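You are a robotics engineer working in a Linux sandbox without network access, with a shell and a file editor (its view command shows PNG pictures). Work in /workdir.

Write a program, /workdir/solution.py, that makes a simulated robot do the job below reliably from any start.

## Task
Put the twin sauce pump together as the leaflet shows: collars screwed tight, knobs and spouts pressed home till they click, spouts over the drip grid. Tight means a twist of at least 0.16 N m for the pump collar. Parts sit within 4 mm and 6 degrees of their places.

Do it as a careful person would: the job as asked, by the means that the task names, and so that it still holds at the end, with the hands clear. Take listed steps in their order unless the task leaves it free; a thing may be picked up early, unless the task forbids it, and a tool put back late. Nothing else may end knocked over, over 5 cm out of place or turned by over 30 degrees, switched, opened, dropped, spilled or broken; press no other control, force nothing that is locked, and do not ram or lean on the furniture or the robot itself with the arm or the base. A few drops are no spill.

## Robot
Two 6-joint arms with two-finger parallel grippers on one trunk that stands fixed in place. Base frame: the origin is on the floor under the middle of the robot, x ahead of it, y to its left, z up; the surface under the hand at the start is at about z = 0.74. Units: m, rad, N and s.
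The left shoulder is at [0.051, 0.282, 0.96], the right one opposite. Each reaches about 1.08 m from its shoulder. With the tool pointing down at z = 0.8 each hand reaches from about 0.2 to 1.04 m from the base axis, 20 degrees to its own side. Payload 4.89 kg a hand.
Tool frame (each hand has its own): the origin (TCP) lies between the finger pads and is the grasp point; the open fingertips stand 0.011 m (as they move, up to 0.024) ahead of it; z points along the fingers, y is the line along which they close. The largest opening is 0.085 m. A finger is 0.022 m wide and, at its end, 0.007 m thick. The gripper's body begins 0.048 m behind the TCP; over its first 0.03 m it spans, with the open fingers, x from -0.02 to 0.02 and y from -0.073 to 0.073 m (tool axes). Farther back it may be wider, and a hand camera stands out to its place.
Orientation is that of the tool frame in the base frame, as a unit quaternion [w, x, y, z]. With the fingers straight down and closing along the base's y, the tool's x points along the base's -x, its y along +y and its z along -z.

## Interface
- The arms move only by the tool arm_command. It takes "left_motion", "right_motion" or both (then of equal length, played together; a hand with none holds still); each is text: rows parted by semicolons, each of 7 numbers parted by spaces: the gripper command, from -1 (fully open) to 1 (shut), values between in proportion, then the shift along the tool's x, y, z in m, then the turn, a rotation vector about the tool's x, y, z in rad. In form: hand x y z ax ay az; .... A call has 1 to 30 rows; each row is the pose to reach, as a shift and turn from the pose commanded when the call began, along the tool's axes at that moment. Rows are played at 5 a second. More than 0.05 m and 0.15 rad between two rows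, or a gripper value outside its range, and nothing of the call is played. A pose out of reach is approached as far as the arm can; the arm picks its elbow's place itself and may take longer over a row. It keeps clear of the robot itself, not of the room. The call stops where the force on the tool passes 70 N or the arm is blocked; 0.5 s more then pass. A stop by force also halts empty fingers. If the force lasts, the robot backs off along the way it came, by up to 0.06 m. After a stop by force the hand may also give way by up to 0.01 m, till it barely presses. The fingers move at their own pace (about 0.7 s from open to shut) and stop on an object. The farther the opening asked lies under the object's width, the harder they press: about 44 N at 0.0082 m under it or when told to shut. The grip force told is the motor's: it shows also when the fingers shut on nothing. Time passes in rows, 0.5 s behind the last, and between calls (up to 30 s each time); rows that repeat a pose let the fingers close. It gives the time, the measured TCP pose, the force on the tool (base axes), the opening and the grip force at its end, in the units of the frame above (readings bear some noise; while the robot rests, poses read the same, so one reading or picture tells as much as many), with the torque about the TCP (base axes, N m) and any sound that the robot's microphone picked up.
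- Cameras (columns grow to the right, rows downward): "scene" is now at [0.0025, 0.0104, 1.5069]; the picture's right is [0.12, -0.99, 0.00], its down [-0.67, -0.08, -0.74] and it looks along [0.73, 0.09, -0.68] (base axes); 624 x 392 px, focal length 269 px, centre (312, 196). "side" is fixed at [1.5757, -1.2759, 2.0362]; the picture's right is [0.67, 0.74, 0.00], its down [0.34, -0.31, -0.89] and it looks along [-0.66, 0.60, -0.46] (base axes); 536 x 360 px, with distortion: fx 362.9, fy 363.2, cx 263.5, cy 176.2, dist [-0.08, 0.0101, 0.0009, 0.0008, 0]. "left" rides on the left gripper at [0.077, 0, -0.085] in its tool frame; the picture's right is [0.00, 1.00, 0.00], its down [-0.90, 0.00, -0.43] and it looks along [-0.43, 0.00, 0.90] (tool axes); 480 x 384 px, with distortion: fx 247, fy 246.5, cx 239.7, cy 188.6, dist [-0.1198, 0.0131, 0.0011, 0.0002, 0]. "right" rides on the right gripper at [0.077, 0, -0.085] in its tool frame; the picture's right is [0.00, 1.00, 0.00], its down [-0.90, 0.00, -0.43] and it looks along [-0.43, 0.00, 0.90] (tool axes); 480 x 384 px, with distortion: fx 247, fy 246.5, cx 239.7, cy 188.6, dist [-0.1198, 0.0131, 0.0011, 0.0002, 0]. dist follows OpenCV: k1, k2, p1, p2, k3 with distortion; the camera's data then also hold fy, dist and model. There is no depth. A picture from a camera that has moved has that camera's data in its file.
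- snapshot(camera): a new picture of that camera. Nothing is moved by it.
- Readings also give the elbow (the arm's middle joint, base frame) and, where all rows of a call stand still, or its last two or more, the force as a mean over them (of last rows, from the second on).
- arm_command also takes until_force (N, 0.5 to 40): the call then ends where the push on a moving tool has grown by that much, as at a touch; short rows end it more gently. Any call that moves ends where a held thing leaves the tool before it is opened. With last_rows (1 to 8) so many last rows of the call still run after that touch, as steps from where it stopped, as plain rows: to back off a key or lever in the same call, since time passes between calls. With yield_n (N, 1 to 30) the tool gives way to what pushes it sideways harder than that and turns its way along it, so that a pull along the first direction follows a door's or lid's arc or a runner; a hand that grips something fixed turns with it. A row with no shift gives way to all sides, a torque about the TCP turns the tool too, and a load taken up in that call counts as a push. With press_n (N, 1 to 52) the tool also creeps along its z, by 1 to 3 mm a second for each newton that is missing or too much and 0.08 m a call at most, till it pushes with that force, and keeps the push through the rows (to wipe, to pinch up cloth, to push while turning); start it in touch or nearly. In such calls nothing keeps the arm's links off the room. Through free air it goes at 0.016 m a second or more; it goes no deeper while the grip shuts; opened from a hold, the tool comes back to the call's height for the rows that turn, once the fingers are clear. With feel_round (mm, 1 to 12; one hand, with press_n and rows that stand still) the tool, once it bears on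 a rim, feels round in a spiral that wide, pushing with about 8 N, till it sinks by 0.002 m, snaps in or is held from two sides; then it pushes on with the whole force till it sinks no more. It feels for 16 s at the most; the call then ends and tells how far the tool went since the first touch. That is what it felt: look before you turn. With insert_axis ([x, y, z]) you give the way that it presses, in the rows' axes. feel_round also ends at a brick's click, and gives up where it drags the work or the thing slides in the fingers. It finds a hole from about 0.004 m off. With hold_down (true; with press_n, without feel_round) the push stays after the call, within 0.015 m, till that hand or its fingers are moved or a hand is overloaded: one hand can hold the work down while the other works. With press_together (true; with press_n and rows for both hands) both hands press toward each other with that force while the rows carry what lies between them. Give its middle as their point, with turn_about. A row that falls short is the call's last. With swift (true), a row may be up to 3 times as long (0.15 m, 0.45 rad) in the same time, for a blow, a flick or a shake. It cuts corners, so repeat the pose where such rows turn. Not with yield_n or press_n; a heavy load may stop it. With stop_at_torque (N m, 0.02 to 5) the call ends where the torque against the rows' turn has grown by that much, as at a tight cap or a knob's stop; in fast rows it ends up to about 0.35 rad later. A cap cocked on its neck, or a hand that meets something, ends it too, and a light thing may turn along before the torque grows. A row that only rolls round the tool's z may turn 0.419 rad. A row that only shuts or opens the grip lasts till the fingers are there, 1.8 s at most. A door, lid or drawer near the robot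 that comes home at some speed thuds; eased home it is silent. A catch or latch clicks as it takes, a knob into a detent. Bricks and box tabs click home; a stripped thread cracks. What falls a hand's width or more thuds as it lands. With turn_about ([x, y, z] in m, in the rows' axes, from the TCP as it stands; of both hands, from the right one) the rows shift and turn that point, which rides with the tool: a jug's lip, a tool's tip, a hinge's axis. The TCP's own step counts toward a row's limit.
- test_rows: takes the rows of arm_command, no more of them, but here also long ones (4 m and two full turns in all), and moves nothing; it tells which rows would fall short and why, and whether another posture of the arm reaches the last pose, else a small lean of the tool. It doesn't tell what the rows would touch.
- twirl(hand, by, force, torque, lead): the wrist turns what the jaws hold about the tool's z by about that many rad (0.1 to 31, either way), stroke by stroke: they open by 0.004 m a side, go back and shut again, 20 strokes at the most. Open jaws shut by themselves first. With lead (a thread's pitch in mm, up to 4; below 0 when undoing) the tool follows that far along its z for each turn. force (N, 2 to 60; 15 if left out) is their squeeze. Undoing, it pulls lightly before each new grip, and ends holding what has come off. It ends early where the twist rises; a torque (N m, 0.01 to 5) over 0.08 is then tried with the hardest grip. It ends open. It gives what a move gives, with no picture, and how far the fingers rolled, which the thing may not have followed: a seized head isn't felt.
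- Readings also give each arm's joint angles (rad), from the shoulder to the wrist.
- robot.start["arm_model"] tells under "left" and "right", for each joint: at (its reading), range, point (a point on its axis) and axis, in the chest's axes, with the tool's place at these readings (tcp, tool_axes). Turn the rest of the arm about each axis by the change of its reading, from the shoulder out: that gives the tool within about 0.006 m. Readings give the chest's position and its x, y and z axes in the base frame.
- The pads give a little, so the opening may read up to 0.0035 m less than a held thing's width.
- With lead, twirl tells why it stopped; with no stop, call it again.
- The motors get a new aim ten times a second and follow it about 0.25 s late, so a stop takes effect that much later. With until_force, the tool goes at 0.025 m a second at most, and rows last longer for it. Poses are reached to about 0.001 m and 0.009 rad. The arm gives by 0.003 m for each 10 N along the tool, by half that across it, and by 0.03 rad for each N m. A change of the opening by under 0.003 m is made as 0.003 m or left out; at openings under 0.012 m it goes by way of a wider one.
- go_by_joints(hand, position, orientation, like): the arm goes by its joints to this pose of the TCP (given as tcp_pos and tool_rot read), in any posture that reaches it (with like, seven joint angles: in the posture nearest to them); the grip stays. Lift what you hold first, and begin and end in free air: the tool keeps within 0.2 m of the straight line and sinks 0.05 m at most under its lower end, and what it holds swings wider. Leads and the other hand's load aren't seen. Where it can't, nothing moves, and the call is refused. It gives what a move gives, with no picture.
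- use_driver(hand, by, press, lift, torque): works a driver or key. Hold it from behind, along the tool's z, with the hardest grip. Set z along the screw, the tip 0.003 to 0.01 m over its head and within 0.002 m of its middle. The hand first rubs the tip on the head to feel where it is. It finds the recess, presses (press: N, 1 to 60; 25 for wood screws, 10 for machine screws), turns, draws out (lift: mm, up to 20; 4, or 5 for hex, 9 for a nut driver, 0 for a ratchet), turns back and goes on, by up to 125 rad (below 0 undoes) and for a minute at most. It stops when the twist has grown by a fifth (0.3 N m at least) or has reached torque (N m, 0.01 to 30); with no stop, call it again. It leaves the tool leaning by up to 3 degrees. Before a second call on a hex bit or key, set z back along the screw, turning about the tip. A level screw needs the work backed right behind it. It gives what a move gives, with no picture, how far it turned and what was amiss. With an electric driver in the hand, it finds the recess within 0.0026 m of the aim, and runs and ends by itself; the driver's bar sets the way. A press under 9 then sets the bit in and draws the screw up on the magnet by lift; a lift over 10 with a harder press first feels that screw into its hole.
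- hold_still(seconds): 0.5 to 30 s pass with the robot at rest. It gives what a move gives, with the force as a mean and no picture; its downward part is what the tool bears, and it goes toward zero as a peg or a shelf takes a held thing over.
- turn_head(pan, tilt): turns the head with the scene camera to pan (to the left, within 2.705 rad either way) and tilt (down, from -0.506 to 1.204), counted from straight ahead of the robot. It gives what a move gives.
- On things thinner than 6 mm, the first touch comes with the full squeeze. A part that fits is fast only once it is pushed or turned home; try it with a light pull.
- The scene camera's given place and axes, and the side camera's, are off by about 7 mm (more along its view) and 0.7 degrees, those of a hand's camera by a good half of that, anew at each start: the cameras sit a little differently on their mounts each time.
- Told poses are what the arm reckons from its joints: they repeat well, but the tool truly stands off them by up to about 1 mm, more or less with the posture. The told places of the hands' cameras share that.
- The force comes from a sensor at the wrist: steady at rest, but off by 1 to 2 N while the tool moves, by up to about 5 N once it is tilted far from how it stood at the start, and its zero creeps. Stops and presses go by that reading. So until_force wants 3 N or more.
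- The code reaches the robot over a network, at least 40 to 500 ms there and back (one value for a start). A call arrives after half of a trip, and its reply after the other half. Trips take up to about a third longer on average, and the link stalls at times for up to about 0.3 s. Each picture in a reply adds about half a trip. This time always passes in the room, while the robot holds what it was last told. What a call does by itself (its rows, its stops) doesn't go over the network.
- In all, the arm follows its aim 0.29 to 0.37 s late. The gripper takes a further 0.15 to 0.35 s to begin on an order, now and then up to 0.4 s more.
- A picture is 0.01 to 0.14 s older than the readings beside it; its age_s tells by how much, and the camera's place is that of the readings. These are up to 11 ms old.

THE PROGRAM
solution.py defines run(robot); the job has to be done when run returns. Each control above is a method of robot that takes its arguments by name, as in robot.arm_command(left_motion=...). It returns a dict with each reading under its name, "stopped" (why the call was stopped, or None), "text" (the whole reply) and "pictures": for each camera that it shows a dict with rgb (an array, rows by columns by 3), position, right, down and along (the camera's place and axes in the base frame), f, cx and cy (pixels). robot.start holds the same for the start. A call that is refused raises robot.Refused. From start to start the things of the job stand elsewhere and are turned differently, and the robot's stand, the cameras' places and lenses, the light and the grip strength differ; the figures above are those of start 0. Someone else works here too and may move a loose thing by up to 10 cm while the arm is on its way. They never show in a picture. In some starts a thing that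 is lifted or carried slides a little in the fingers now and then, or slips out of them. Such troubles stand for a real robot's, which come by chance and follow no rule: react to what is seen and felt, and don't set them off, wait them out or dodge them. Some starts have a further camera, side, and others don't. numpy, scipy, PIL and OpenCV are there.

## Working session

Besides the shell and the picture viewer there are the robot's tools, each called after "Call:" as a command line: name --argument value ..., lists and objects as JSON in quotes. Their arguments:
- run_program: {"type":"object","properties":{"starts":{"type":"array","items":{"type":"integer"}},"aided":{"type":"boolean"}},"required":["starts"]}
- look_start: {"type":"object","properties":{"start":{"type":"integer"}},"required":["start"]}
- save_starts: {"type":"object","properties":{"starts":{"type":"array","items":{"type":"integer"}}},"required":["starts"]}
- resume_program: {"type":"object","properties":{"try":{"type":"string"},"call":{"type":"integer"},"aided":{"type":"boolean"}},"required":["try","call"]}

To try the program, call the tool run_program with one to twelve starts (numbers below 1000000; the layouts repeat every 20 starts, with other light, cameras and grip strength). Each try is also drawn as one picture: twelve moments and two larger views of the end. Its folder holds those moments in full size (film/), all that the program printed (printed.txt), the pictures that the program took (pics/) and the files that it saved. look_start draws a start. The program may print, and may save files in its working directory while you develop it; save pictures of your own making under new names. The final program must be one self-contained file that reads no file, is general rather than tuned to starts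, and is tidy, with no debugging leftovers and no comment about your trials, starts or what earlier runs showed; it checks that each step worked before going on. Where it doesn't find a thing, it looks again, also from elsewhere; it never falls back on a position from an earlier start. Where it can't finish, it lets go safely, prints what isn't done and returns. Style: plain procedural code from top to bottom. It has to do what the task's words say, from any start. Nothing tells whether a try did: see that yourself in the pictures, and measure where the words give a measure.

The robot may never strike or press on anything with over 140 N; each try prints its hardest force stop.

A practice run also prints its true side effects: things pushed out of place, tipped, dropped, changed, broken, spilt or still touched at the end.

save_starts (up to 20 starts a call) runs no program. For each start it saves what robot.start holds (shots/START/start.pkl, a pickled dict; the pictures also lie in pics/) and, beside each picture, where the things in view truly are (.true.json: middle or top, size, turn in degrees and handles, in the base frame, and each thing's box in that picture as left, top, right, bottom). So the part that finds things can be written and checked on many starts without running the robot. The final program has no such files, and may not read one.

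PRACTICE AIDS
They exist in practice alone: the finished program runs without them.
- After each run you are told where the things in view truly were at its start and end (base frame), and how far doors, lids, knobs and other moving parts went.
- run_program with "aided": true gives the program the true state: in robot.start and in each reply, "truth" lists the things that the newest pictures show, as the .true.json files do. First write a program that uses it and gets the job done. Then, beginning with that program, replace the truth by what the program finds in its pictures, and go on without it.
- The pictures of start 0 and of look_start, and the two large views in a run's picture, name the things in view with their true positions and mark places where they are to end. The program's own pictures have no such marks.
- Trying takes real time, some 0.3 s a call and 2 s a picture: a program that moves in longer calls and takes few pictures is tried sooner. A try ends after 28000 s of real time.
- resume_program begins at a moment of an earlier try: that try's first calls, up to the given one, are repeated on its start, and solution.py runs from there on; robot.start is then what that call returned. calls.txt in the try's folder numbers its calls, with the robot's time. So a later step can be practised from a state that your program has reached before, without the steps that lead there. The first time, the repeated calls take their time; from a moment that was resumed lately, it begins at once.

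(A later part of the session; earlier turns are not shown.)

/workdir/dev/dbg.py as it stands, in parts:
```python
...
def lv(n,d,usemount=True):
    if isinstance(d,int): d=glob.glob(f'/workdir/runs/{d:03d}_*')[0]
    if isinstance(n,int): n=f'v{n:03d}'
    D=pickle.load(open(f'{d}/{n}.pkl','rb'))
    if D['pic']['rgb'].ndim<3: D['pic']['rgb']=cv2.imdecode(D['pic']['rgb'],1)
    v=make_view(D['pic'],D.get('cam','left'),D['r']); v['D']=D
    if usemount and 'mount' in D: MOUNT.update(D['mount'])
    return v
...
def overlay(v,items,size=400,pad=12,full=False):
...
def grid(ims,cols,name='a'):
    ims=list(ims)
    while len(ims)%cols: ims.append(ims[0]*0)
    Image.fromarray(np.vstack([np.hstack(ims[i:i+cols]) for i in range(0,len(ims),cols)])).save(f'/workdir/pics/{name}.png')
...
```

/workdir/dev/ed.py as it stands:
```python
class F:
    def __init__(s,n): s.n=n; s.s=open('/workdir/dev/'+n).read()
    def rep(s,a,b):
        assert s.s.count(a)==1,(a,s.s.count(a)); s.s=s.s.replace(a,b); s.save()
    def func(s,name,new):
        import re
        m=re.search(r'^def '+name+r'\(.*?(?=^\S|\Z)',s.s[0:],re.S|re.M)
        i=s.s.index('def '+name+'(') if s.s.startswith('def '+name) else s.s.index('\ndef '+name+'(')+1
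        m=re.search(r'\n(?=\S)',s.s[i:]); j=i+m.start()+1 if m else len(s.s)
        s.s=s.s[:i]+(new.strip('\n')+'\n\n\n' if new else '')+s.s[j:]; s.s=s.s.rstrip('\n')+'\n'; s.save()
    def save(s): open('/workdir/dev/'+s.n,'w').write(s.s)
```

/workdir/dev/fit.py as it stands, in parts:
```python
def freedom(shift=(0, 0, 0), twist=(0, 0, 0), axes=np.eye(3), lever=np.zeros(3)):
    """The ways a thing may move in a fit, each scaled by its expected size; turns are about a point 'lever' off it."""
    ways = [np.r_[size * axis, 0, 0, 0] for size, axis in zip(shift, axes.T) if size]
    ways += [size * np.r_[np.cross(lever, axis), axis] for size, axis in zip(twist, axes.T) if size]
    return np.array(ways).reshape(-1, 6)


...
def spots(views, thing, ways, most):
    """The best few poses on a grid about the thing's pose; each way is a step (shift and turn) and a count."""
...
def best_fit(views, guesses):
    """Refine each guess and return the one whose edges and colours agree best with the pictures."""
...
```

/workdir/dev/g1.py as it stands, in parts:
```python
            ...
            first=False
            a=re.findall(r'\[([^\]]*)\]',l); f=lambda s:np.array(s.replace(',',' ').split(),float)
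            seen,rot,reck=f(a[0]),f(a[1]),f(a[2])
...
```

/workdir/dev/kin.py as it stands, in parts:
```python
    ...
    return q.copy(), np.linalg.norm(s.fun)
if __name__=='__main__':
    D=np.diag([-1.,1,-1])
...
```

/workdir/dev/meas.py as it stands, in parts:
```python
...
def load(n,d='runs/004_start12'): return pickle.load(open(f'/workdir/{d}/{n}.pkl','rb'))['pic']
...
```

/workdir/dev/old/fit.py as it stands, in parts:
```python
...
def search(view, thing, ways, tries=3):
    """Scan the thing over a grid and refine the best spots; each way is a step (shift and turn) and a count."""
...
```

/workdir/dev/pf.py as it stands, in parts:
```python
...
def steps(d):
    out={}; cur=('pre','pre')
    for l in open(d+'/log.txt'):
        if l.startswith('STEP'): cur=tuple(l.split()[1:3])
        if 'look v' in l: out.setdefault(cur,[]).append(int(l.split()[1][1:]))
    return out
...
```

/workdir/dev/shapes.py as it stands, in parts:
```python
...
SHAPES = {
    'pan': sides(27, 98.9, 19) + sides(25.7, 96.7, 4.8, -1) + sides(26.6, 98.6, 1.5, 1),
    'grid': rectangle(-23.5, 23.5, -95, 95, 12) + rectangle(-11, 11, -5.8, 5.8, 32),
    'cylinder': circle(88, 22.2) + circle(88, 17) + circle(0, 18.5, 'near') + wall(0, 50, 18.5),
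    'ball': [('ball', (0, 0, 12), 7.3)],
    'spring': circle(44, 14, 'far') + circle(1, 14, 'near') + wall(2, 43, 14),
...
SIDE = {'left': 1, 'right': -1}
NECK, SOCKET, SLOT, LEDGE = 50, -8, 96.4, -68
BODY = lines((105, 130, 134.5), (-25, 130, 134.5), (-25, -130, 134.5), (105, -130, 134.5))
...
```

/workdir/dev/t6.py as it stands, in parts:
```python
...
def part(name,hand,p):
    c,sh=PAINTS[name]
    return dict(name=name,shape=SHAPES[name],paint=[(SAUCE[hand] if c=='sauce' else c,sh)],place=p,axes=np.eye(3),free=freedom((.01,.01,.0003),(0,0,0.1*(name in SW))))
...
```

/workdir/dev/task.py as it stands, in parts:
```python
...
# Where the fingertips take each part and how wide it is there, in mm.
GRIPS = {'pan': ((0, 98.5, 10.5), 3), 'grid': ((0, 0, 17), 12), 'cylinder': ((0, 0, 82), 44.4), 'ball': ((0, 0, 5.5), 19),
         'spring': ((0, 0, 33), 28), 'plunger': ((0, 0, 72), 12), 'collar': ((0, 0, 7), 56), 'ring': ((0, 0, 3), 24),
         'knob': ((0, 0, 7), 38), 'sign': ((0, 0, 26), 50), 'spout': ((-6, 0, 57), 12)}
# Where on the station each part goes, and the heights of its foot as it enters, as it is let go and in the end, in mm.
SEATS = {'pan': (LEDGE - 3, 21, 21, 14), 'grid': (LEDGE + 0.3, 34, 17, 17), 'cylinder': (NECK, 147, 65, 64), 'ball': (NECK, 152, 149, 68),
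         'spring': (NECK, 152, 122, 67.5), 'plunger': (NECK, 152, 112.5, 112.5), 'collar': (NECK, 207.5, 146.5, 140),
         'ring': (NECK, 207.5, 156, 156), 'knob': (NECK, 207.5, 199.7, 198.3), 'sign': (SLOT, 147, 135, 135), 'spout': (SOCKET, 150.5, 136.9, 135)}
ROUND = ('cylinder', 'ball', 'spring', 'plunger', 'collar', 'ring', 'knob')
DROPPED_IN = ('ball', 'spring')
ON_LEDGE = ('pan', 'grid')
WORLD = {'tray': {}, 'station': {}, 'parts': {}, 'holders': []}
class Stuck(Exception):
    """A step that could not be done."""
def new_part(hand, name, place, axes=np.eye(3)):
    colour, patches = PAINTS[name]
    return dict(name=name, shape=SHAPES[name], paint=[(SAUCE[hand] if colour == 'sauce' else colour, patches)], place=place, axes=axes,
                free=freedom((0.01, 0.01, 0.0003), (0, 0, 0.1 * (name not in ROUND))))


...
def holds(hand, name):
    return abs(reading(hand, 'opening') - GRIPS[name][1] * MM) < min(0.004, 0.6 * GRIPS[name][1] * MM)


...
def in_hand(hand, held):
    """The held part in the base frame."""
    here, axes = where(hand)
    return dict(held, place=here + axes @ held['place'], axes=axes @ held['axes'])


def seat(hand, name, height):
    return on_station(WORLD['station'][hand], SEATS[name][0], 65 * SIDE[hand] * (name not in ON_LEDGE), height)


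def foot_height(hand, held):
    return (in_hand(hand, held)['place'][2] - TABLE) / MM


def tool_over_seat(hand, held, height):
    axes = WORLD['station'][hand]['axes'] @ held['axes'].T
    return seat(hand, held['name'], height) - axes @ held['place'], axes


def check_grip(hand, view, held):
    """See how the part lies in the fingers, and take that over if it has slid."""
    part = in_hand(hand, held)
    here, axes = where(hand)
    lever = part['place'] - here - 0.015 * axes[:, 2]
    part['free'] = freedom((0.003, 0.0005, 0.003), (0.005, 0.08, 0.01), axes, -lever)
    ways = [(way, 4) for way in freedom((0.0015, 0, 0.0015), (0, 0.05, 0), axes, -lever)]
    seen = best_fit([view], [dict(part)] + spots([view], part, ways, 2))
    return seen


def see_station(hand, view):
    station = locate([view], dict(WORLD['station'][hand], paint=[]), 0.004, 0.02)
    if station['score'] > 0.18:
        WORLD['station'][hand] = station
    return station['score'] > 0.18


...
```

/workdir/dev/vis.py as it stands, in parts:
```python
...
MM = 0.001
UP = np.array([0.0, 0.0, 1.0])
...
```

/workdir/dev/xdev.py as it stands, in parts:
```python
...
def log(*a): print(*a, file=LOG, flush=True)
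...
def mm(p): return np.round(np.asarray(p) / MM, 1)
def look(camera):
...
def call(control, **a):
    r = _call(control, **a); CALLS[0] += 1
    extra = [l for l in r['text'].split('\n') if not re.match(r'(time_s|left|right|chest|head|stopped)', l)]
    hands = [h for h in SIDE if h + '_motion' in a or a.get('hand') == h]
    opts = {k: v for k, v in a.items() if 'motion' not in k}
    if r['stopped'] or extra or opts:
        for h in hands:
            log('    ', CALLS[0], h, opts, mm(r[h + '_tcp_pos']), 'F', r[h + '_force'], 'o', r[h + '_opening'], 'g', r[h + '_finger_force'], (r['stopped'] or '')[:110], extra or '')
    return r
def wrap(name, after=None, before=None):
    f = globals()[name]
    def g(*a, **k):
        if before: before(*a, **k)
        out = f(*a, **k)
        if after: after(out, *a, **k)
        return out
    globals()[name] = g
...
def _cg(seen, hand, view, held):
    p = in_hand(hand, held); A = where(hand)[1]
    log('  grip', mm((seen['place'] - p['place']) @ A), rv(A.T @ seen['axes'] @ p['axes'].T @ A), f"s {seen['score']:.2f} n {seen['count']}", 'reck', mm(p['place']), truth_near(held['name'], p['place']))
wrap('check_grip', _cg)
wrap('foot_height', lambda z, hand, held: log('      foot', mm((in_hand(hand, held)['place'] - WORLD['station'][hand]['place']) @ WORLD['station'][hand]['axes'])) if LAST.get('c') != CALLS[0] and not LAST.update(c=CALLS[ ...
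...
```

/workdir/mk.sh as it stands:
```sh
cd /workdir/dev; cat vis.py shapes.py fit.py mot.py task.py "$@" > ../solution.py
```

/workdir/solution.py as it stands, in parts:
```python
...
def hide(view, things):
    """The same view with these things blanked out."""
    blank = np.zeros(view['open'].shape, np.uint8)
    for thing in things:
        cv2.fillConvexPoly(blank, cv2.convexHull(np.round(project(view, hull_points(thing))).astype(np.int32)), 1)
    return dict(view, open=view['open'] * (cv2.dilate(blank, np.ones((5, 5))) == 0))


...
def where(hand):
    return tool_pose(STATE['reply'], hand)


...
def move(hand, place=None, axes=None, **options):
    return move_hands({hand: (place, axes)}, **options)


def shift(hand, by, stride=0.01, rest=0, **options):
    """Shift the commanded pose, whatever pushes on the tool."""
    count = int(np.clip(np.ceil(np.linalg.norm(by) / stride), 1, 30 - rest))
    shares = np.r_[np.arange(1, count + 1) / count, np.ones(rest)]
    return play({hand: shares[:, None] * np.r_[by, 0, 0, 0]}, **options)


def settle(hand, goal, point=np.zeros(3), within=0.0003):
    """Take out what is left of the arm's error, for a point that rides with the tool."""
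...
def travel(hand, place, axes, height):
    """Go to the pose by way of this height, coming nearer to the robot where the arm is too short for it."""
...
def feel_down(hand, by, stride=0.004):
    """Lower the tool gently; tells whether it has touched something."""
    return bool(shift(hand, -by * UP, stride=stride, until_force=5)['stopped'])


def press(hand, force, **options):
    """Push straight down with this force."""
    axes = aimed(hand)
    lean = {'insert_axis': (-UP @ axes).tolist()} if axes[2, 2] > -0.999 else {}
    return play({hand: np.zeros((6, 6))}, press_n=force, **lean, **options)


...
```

View /workdir/runs/019_start18/film.png

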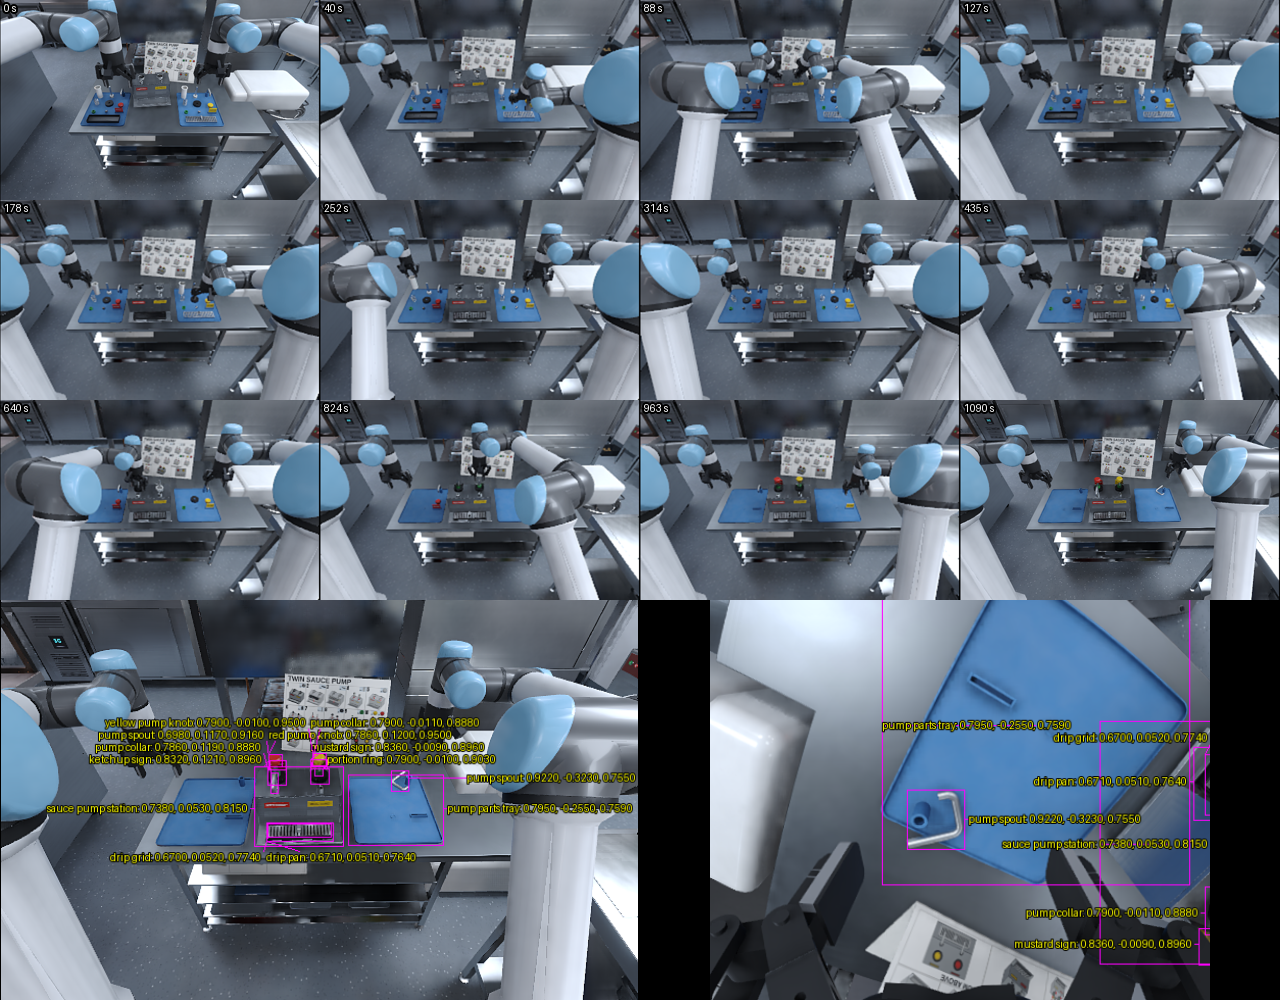

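```bash
cd /workdir/dev; cat > g2.py <<'E'
exec(open('pf.py').read())
def gripview(d,hand,name):
    cur=None; last=None
    for l in open(d+'/log.txt'):
        if l.startswith('STEP'): cur=tuple(l.split()[1:3])
        if 'look v' in l: last=int(l.split()[1][1:])
        if cur==(hand,name) and l.startswith('  take (array'):
            loc=np.array(re.search(r'\[([^\]]*)\]',l).group(1).replace(',',' ').split(),float)*MM
        if cur==(hand,name) and l.startswith('  grip'):
            reck=np.array(re.search(r'reck \[([^\]]*)\]',l).group(1).split(),float)*MM
            return lv(last,d),reck
if __name__=='__main__':
  ims=[]
  for d,hand,name in [('019_start15','left','spout'),('019_start15','right','spout'),('019_start11','right','spout'),('018_start0','left','spout'),('019_start6','left','pan'),('019_start6','left','ball'),('019_start9','left','spring'),('019_start9','right','sign')]:
    v,reck=gripview('/workdir/runs/'+d,hand,name)
    st=v['D']['world']['station'][hand]
    ims.append(overlay(v,[(SHAPES[name],reck,st['axes'])],400,pad=30))
  grid(ims,4)
E
python3 g2.py
```

```text
(no output)
```

View /workdir/pics/a.png

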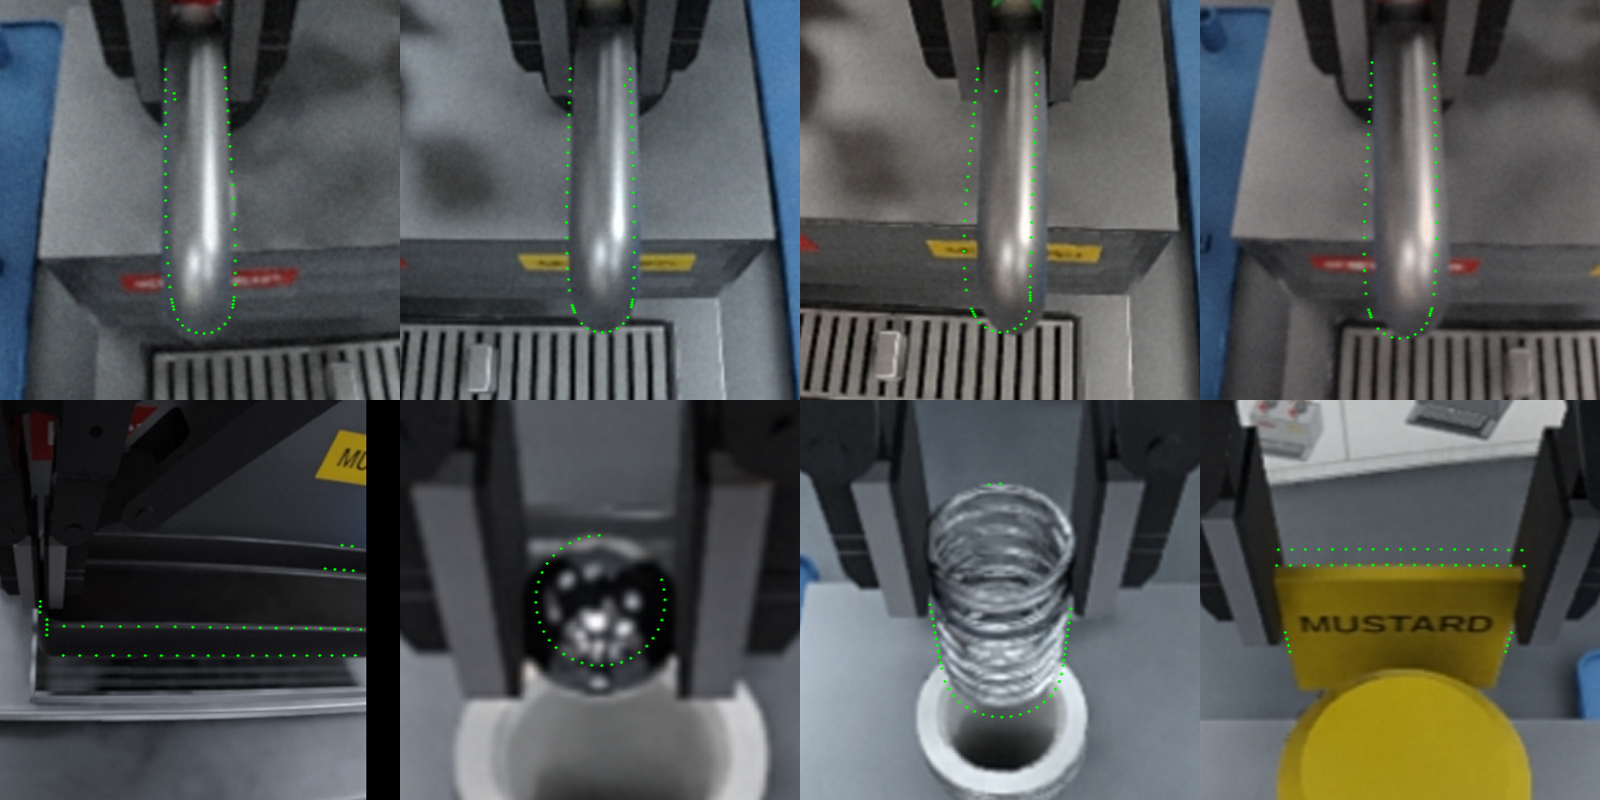

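```bash
cd /workdir/dev; cat > g3.py <<'E'
import re,glob,sys,numpy as np
S={}
for d in sorted(sum([glob.glob('/workdir/runs/'+a+'*') for a in sys.argv[1:]],[])):
    for l in open(d+'/log.txt'):
        if l.startswith('STEP'): cur=l.split()[2]
        if l.startswith('  seat'):
            a=re.findall(r'\[([^\]]*)\]',l); f=lambda s:np.array(s.replace(',',' ').split(),float)
            S.setdefault(cur,[]).append(np.r_[f(a[0]),f(a[1]),float(re.search(r' s (\S+)',l).group(1))])
np.set_printoptions(precision=2,suppress=True,linewidth=200)
for k,v in S.items():
    v=np.array(v); print(k.ljust(9),len(v),'min',v.min(0),'max',v.max(0))
E
python3 g3.py 018 019; ls ../start0/pics ../shots | head -30; python3 - <<'E'
import json
d=json.load(open('/workdir/shots/0/pics/'+[f for f in __import__('os').listdir('/workdir/shots/0/pics') if 'left.true' in f][0]))
print(json.dumps(d)[:2500])
E
```

```text
pan       10 min [-0.1  -1.2  -0.8  -0.3  -2.2  -0.1   0.37] max [1.1  0.8  1.7  0.2  1.9  0.4  0.53]
grid      9 min [-1.7 -0.7 -3.3 -0.5 -1.8 -0.3  0.5] max [ 4.7   0.9   2.6  -0.1   1.3   1.    0.67]
cylinder  18 min [-1.   -0.6   0.1  -0.4  -0.5   0.    0.34] max [0.5  0.9  1.   0.2  0.5  0.   0.48]
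ball      18 min [-2.4  -0.8  -1.   -0.1  -1.1  -0.    0.08] max [ 2.6  1.   0.9  0.1  1.1 -0.   0.3]
spring    18 min [-1.4  -1.4  -0.6  -0.3  -2.   -0.    0.08] max [ 0.1   1.2  -0.    0.2   0.2  -0.    0.18]
plunger   18 min [-1.1  -1.    0.1  -0.5  -1.6  -0.    0.12] max [ 2.3   0.3   0.9  -0.    1.   -0.    0.35]
collar    18 min [-0.8  -0.3  -0.6  -0.1  -2.   -0.    0.45] max [ 0.5   0.4   0.4   0.1  -0.3  -0.    0.54]
ring      18 min [-1.1  -0.5   0.4  -0.2  -1.3  -0.    0.44] max [ 0.4  0.7  1.5  0.1 -0.4 -0.   0.6]
knob      18 min [-0.9  -0.5   0.1  -0.4  -0.5  -0.    0.43] max [ 0.7   0.8   1.5   0.1   0.4  -0.    0.56]
sign      17 min [-0.4  -0.7  -1.2  -0.2  -0.5  -0.5   0.08] max [0.3  0.4  0.4  0.2  0.4  0.8  0.43]
spout     15 min [-0.9 -2.  -0.4 -0.8 -2.  -1.6  0.2] max [0.3  1.   1.1  0.6  0.5  1.7  0.39]
../shots:
0
1
10
11
12
13
14
15
16
17
18
19
2
3
4
5
6
7
8
9

../start0/pics:
000_left.json
000_left.png
000_right.json
000_right.png
000_scene.json
000_scene.png
000_side.json
{"time_s": 0.0, "things": [{"name": "sauce pump station", "centre": [0.957, 0.061, 0.815], "size": [0.26, 0.21, 0.151], "yaw": -90.0, "tilt": 0, "foot_top_z": [0.74, 0.891], "box": [90, 258, 217, 373]}, {"name": "pump cylinder", "centre": [0.91, 0.44, 0.788], "size": [0.044, 0.044, 0.088], "yaw": -90.0, "tilt": 0, "foot_top_z": [0.744, 0.832], "box": [310, 270, 342, 315]}, {"name": "valve ball", "centre": [0.75, 0.355, 0.753], "size": [0.019, 0.019, 0.019], "yaw": -90.0, "tilt": 0, "foot_top_z": [0.744, 0.763], "box": [286, 218, 295, 227]}, {"name": "pump spring", "centre": [0.83, 0.44, 0.766], "size": [0.028, 0.028, 0.045], "yaw": -90.0, "tilt": 0, "foot_top_z": [0.744, 0.789], "box": [318, 246, 334, 269]}, {"name": "pump plunger", "centre": [0.91, 0.355, 0.791], "size": [0.03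, 0.03, 0.095], "yaw": -90.0, "tilt": 0, "foot_top_z": [0.744, 0.839], "box": [277, 274, 294, 314]}, {"name": "portion ring", "centre": [0.75, 0.44, 0.751], "size": [0.024, 0.024, 0.014], "yaw": -90.0, "tilt": 0, "foot_top_z": [0.744, 0.758], "box": [325, 216, 338, 229]}, {"name": "ketchup sign", "centre": [0.75, 0.27, 0.765], "size": [0.05, 0.004, 0.042], "yaw": -90.0, "tilt": 0, "foot_top_z": [0.744, 0.786], "box": [234, 222, 262, 234]}, {"name": "pump cylinder", "centre": [0.91, -0.17, 0.788], "size": [0.044, 0.044, 0.088], "yaw": -90.0, "tilt": 0, "foot_top_z": [0.744, 0.832], "box": [37, 266, 79, 310]}, {"name": "valve ball", "centre": [0.75, -0.255, 0.753], "size": [0.019, 0.019, 0.019], "yaw": -90.0, "tilt": 0, "foot_top_z": [0.744, 0.763], "box": [8, 216, 18, 225]}, {"name": "pump spring", "centre": [0.83, -0.17, 0.766], "size": [0.028, 0.028, 0.045], "yaw": -90.0, "tilt": 0, "foot_top_z": [0.744, 0.789], "box": [41, 243, 65, 266]}, {"name": "pump plunger", "centre": [0.91, -0.255, 0.791], "size": [0.03, 0.03, 0.095], "yaw": -90.0, "tilt": 0, "foot_top_z": [0.744, 0.839], "box": [11, 264, 48, 305]}, {"name": "portion ring", "centre": [0.75, -0.17, 0.751], "size": [0.024, 0.024, 0.014], "yaw": -90.0, "tilt": 0, "foot_top_z": [0.744, 0.758], "box": [37, 214, 51, 227]}, {"name": "mustard sign", "centre": [0.75, -0.34, 0.765], "size": [0.05, 0.004, 0.042], "yaw": -90.0, "tilt": 0, "foot_top_z": [0.744, 0.786], "box": [-26, 218, -6, 229]}, {"name": "drip pan", "centre": [0.685, 0.355, 0.754], "size": [0.2, 0.056, 0.02], "yaw": -90.0, "tilt": 0, "foot_top_z": [0.744, 0.764], "box": [240, 179, 349, 210]}, {"name": "drip grid", "centre": [0.685, -0.255, 0.76], "size": [0.19, 0.047, 0
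```

```bash
cd /workdir/dev; cat > g4.py <<'E'
exec(open('g2.py').read().split("if __name__")[0])
ds=sorted(glob.glob('/workdir/runs/018_*')+glob.glob('/workdir/runs/019_*'))
np.set_printoptions(precision=1,suppress=True,linewidth=200)
def cg(v,part,sx,sz,sr):
    here,axes=v['tool']
    lever=part['place']-here-0.015*axes[:,2]
    part['free']=freedom((sx,0.0005,sz),(0.005,sr,0.01),axes,-lever)
    ways=[(way,k) for way,k in zip(freedom((0.0015,0,0.0015),(0,0.05,0),axes,-lever),(1,7,1))]
    return best_fit([v],spots([v],part,ways,3))
for name in ('grid','cylinder','spring','plunger','collar','ring','knob','sign','ball','pan'):
  for pri in ((0.001,0.004,0.02),):
    R=[]
    for d in ds:
        for hand in SIDE:
            try: v,reck=gripview(d,hand,name)
            except TypeError: continue
            st=v['D']['world']['station'][hand]
            t=tr(v,name,reck)
            dz=t['foot_top_z'][0]-reck[2] if t and np.linalg.norm(np.array(t['centre'][:2])-reck[:2])<0.03 else 0
            if abs(dz)<0.003: dz=0
            for k in (0,0.007):
                s=cg(v,new_part(hand,name,reck+(dz+k)*UP,st['axes']),*pri)
                R.append(np.r_[(s['place']-reck-dz*UP)/MM,np.degrees(Rot.from_matrix(s['axes']@st['axes'].T).as_rotvec()[1]),s['score']*100])
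    R=np.array(R); print(name.ljust(9),len(R),'min',R.min(0),'med',np.median(R,0),'max',R.max(0))
E
python3 g4.py
```

```text
grid      20 min [-1.3 -0.2  0.1 -2.2 67.6] med [-0.4  0.1  0.6 -0.  71. ] max [ 0.7  1.   3.8  1.5 76.5]
cylinder  36 min [-0.5 -0.7 -0.5 -0.2 54.4] med [-0.  -0.3  0.1 -0.1 59.6] max [ 0.5  0.6  0.6  0.5 65.3]
spring    36 min [-0.3 -0.7 -7.7 -4.1 37.2] med [ 2.9 -0.2 -2.7 -2.9 48.6] max [ 5.6  0.5  6.4  2.9 56.6]
plunger   36 min [ -7.1  -0.5 -11.   -2.6  34.7] med [ 0.  -0.1 -0.3 -0.2 55.4] max [ 5.1  0.7  1.4  3.8 63.6]
collar    36 min [-0.6 -0.2 -1.   0.2 44.5] med [ 0.2  0.1  0.2  1.8 49.5] max [ 1.4  0.5  1.   2.4 54.9]
ring      36 min [-1.6 -0.2 -2.7 -3.  32.8] med [ 0.9  0.  -1.3  2.5 43.9] max [ 1.6  0.2  3.9  2.8 51. ]
knob      36 min [-0.9 -0.4 -1.7 -2.3 40.8] med [ 0.6  0.1 -0.4  0.1 48.2] max [ 1.5  0.6  1.6  2.3 53. ]
sign      36 min [-2.5 -0.4 -2.6 -2.8 35.6] med [-0.1  0.1 -1.5  2.7 47.3] max [ 2.9  0.6  1.1  3.1 54. ]
ball      36 min [ -2.3  -0.7 -10.2  -2.9   9.1] med [ 1.  -0.  -0.2  1.4 18.9] max [ 2.6  0.4 17.6  2.9 47.7]
pan       22 min [-4.3 -0.1 -3.1 -2.7 24.6] med [ 0.6  0.  -0.3  0.3 38. ] max [ 2.6  0.2  5.3  3.3 50.4]
```

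```bash
cd /workdir/dev; python3 - <<'E'
s=open('g4.py').read()
a=s.index('def cg'); b=s.index('for name in')
s=s[:a]+'''def cg(v,part,sx,sz,sr):
    part.update(place=part['place']-0.005*UP, free=freedom((sx,sx,sz)))
    return best_fit([v],spots([v],part,[(0.001*np.eye(6)[2],7)],3))
'''+s[b:]
s=s.replace("((0.001,0.004,0.02),)","((0.0001,0.002,0),(0.0005,0.002,0))").replace("'ball','pan'","'pan','spout'")
open('g4.py','w').write(s)
E
python3 g4.py
```

```text
grid      20 min [-0.1 -0.1 -0.2  0.  42.8] med [-0.   0.   0.4  0.  50.1] max [ 0.   0.   3.   0.  61.4]
grid      20 min [-1.  -0.3  0.   0.  50.8] med [-0.6  0.1  0.5  0.  70. ] max [ 0.4  1.3  4.   0.  73.9]
cylinder  36 min [-0.  -0.2 -0.5  0.  46.2] med [ 0.  -0.1  0.   0.  53.5] max [ 0.   0.2  1.   0.  62.3]
cylinder  36 min [-0.4 -0.6 -0.4  0.  52.7] med [-0.1 -0.2  0.1  0.  57. ] max [ 0.5  0.6  0.6  0.  64.9]
spring    36 min [ -0.   -0.  -11.9   0.   24.5] med [ 0.   0.   2.9  0.  39.1] max [ 0.   0.   6.6  0.  50.6]
spring    36 min [-0.3 -0.4 -7.8  0.  25.2] med [ 0.2  0.   2.3  0.  42.8] max [ 0.5  0.5  7.1  0.  51.9]
plunger   36 min [-0.  -0.1 -2.7  0.  39.8] med [-0.  -0.  -0.   0.  53.5] max [ 0.   0.1  0.9  0.  63.8]
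plunger   36 min [-0.4 -0.4 -1.6  0.  48.3] med [-0.1 -0.1  0.   0.  55.7] max [ 0.4  0.5  1.3  0.  62.7]
collar    36 min [-0.  -0.  -0.4  0.  33.9] med [ 0.   0.   0.   0.  40.4] max [ 0.   0.   0.9  0.  47.9]
collar    36 min [ 0.  -0.2 -1.1  0.  38.7] med [ 0.6  0.1 -0.4  0.  45.4] max [ 0.9  0.5  0.3  0.  51.8]
ring      36 min [-0.  -0.  -0.4  0.  30.1] med [-0.   0.   0.6  0.  41.4] max [ 0.   0.   1.8  0.  49.1]
ring      36 min [-0.3 -0.2 -0.6  0.  30.1] med [ 0.   0.   0.6  0.  42.5] max [ 0.2  0.2  1.8  0.  49.2]
knob      36 min [-0.  -0.1 -0.7  0.  34.1] med [ 0.   0.   0.3  0.  46.1] max [ 0.   0.   2.3  0.  52.5]
knob      36 min [-0.2 -0.4 -1.1  0.  41.6] med [ 0.2  0.1 -0.1  0.  48.5] max [ 0.4  0.6  2.3  0.  52.8]
sign      36 min [-0.  -0.  -1.1  0.  36.3] med [ 0.  -0.  -0.2  0.  44.3] max [ 0.   0.   0.7  0.  53.3]
sign      36 min [-0.1 -0.3 -1.1  0.  37. ] med [-0.  -0.  -0.3  0.  46.4] max [ 0.2  0.5  0.6  0.  53.3]
pan       22 min [-0.  -0.  -3.2  0.  14.2] med [-0.   0.  -0.6  0.  32.7] max [ 0.   0.   4.2  0.  44.4]
pan       22 min [-0.2 -0.1 -3.2  0.  14.2] med [ 0.   0.  -0.5  0.  33.2] max [ 0.2  0.   4.2  0.  44. ]
spout     30 min [ -0.   -0.  -12.1   0.    8.7] med [ 0.   0.  -5.4  0.  19.6] max [ 0.   0.   4.7  0.  27. ]
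spout     30 min [ -0.4  -0.5 -12.1   0.   13.9] med [-0.   0.1 -5.   0.  22.8] max [ 0.3  0.7  5.2  0.  39.7]
```

```bash
cd /workdir/dev; python3 - <<'E'
from ed import F
s=F('shapes.py'); s.rep("-8, 96.4, -68","-8, 96, -68")
t=F('task.py')
t.rep("""GRIPS = {'pan': ((0, 98.5, 10.5), 3), 'grid': ((0, 0, 17), 12), 'cylinder': ((0, 0, 82), 44.4), 'ball': ((0, 0, 5.5), 19),
         'spring': ((0, 0, 33), 28), 'plunger': ((0, 0, 72), 12), 'collar': ((0, 0, 7), 56), 'ring': ((0, 0, 3), 24),
         'knob': ((0, 0, 7), 38), 'sign': ((0, 0, 26), 50), 'spout': ((-6, 0, 57), 12)}""",
"""GRIPS = {'pan': ((0, 98.5, 9), 3), 'grid': ((0, 0, 17), 12), 'cylinder': ((0, 0, 73), 44.4), 'ball': ((0, 0, 5.5), 19),
         'spring': ((0, 0, 26), 28), 'plunger': ((0, 0, 72), 12), 'collar': ((0, 0, 4), 56), 'ring': ((0, 0, 3), 24),
         'knob': ((0, 0, 7), 38), 'sign': ((0, 0, 23), 50), 'spout': ((-6, 0, 57), 12)}""")
t.rep("'cylinder': (NECK, 147, 65, 64)","'cylinder': (NECK, 147, 76, 64)")
t.rep("'spring': (NECK, 152, 122, 67.5)","'spring': (NECK, 152, 129, 67.5)")
t.rep("DROPPED_IN = ('ball', 'spring')","DROPPED_IN = ('cylinder', 'ball', 'spring')")
t.func('check_grip','''def check_grip(hand, view, held):
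    """See whether the part has slid down in the fingers, and take that into account."""
    part = in_hand(hand, held)
    guess = dict(part, place=part['place'] - 0.005 * UP, free=freedom((0.0005, 0.0005, 0.002)))
    seen = best_fit([view], spots([view], guess, [(0.001 * np.eye(6)[2], 7)], 3))
    slide = part['place'][2] - seen['place'][2]
    if held['name'] not in ('ball', 'spring', 'spout') and seen['score'] > 0.28 and slide > 0.003:
        held['place'] = held['place'] - slide * UP @ where(hand)[1]
    return seen
''')
t.func('set_in','''def carry(hand, place, axes):
    """Carry the held part up and level with its seat, then in from the side, clear of the parts that are on."""
    across = WORLD['station'][hand]['axes'][:, 1]
    corner = place + across * (across @ (where(hand)[0] - place))
    return travel(hand, corner, axes, place[2]) and not move(hand, place)['stopped']


def set_in(hand, held):
    """Carry the held part over its seat and lower it in; tells whether it is there."""
    name = held['name']
    _, entry, rest, _ = SEATS[name]
    beyond, deep_enough = 4 * (name not in DROPPED_IN), rest + (4 if name == 'knob' else 8.5)
    if not (holds(hand, name) and carry(hand, *tool_over_seat(hand, held, entry + 25))):
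        return False
    for spiral in (4, 7, 10):
        view = look(hand)
        check_grip(hand, view, held)
        if name not in ON_LEDGE and not see_station(hand, hide(view, [in_hand(hand, held)])):
            raise Stuck('the station is not where it was')
        move(hand, *tool_over_seat(hand, held, entry + 25))
        if not move(hand, *tool_over_seat(hand, held, entry + 10), stride=0.005, until_force=5)['stopped']:
            settle(hand, seat(hand, name, entry + 10), held['place'])
            feel_down(hand, (entry + 10 - rest + beyond) * MM)
        if foot_height(hand, held) > deep_enough and holds(hand, name):
            press(hand, 8, feel_round=spiral)
            if foot_height(hand, held) > deep_enough:
                feel_down(hand, (foot_height(hand, held) - rest + beyond) * MM)
        if foot_height(hand, held) < deep_enough or not holds(hand, name):
            return holds(hand, name)
        shift(hand, (entry + 25 - foot_height(hand, held)) * MM * UP)
    raise Stuck(f'the {hand} {name} does not go in')
''')
x=F('xdev.py')
x.rep("wrap('check_grip', _cg)","""_check_grip = check_grip
def check_grip(hand, view, held):
    old = dict(held); seen = _check_grip(hand, view, held); _cg(seen, hand, view, old)
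    if old['place'] is not held['place']: print('slide', hand, held['name'], mm(held['place'] - old['place']))""")
x.rep("    if r['stopped'] or extra or opts:","    if 'left the tool' in (r['stopped'] or ''): print('SLIP call', CALLS[0], [mm(r[h + '_tcp_pos']) for h in hands], r['stopped'][:30])\n    if r['stopped'] or extra or opts:")
E
cd ..; sh mk.sh xdev.py; python3 -c "import ast;ast.parse(open('solution.py').read())"
```

```text
(no output)
```

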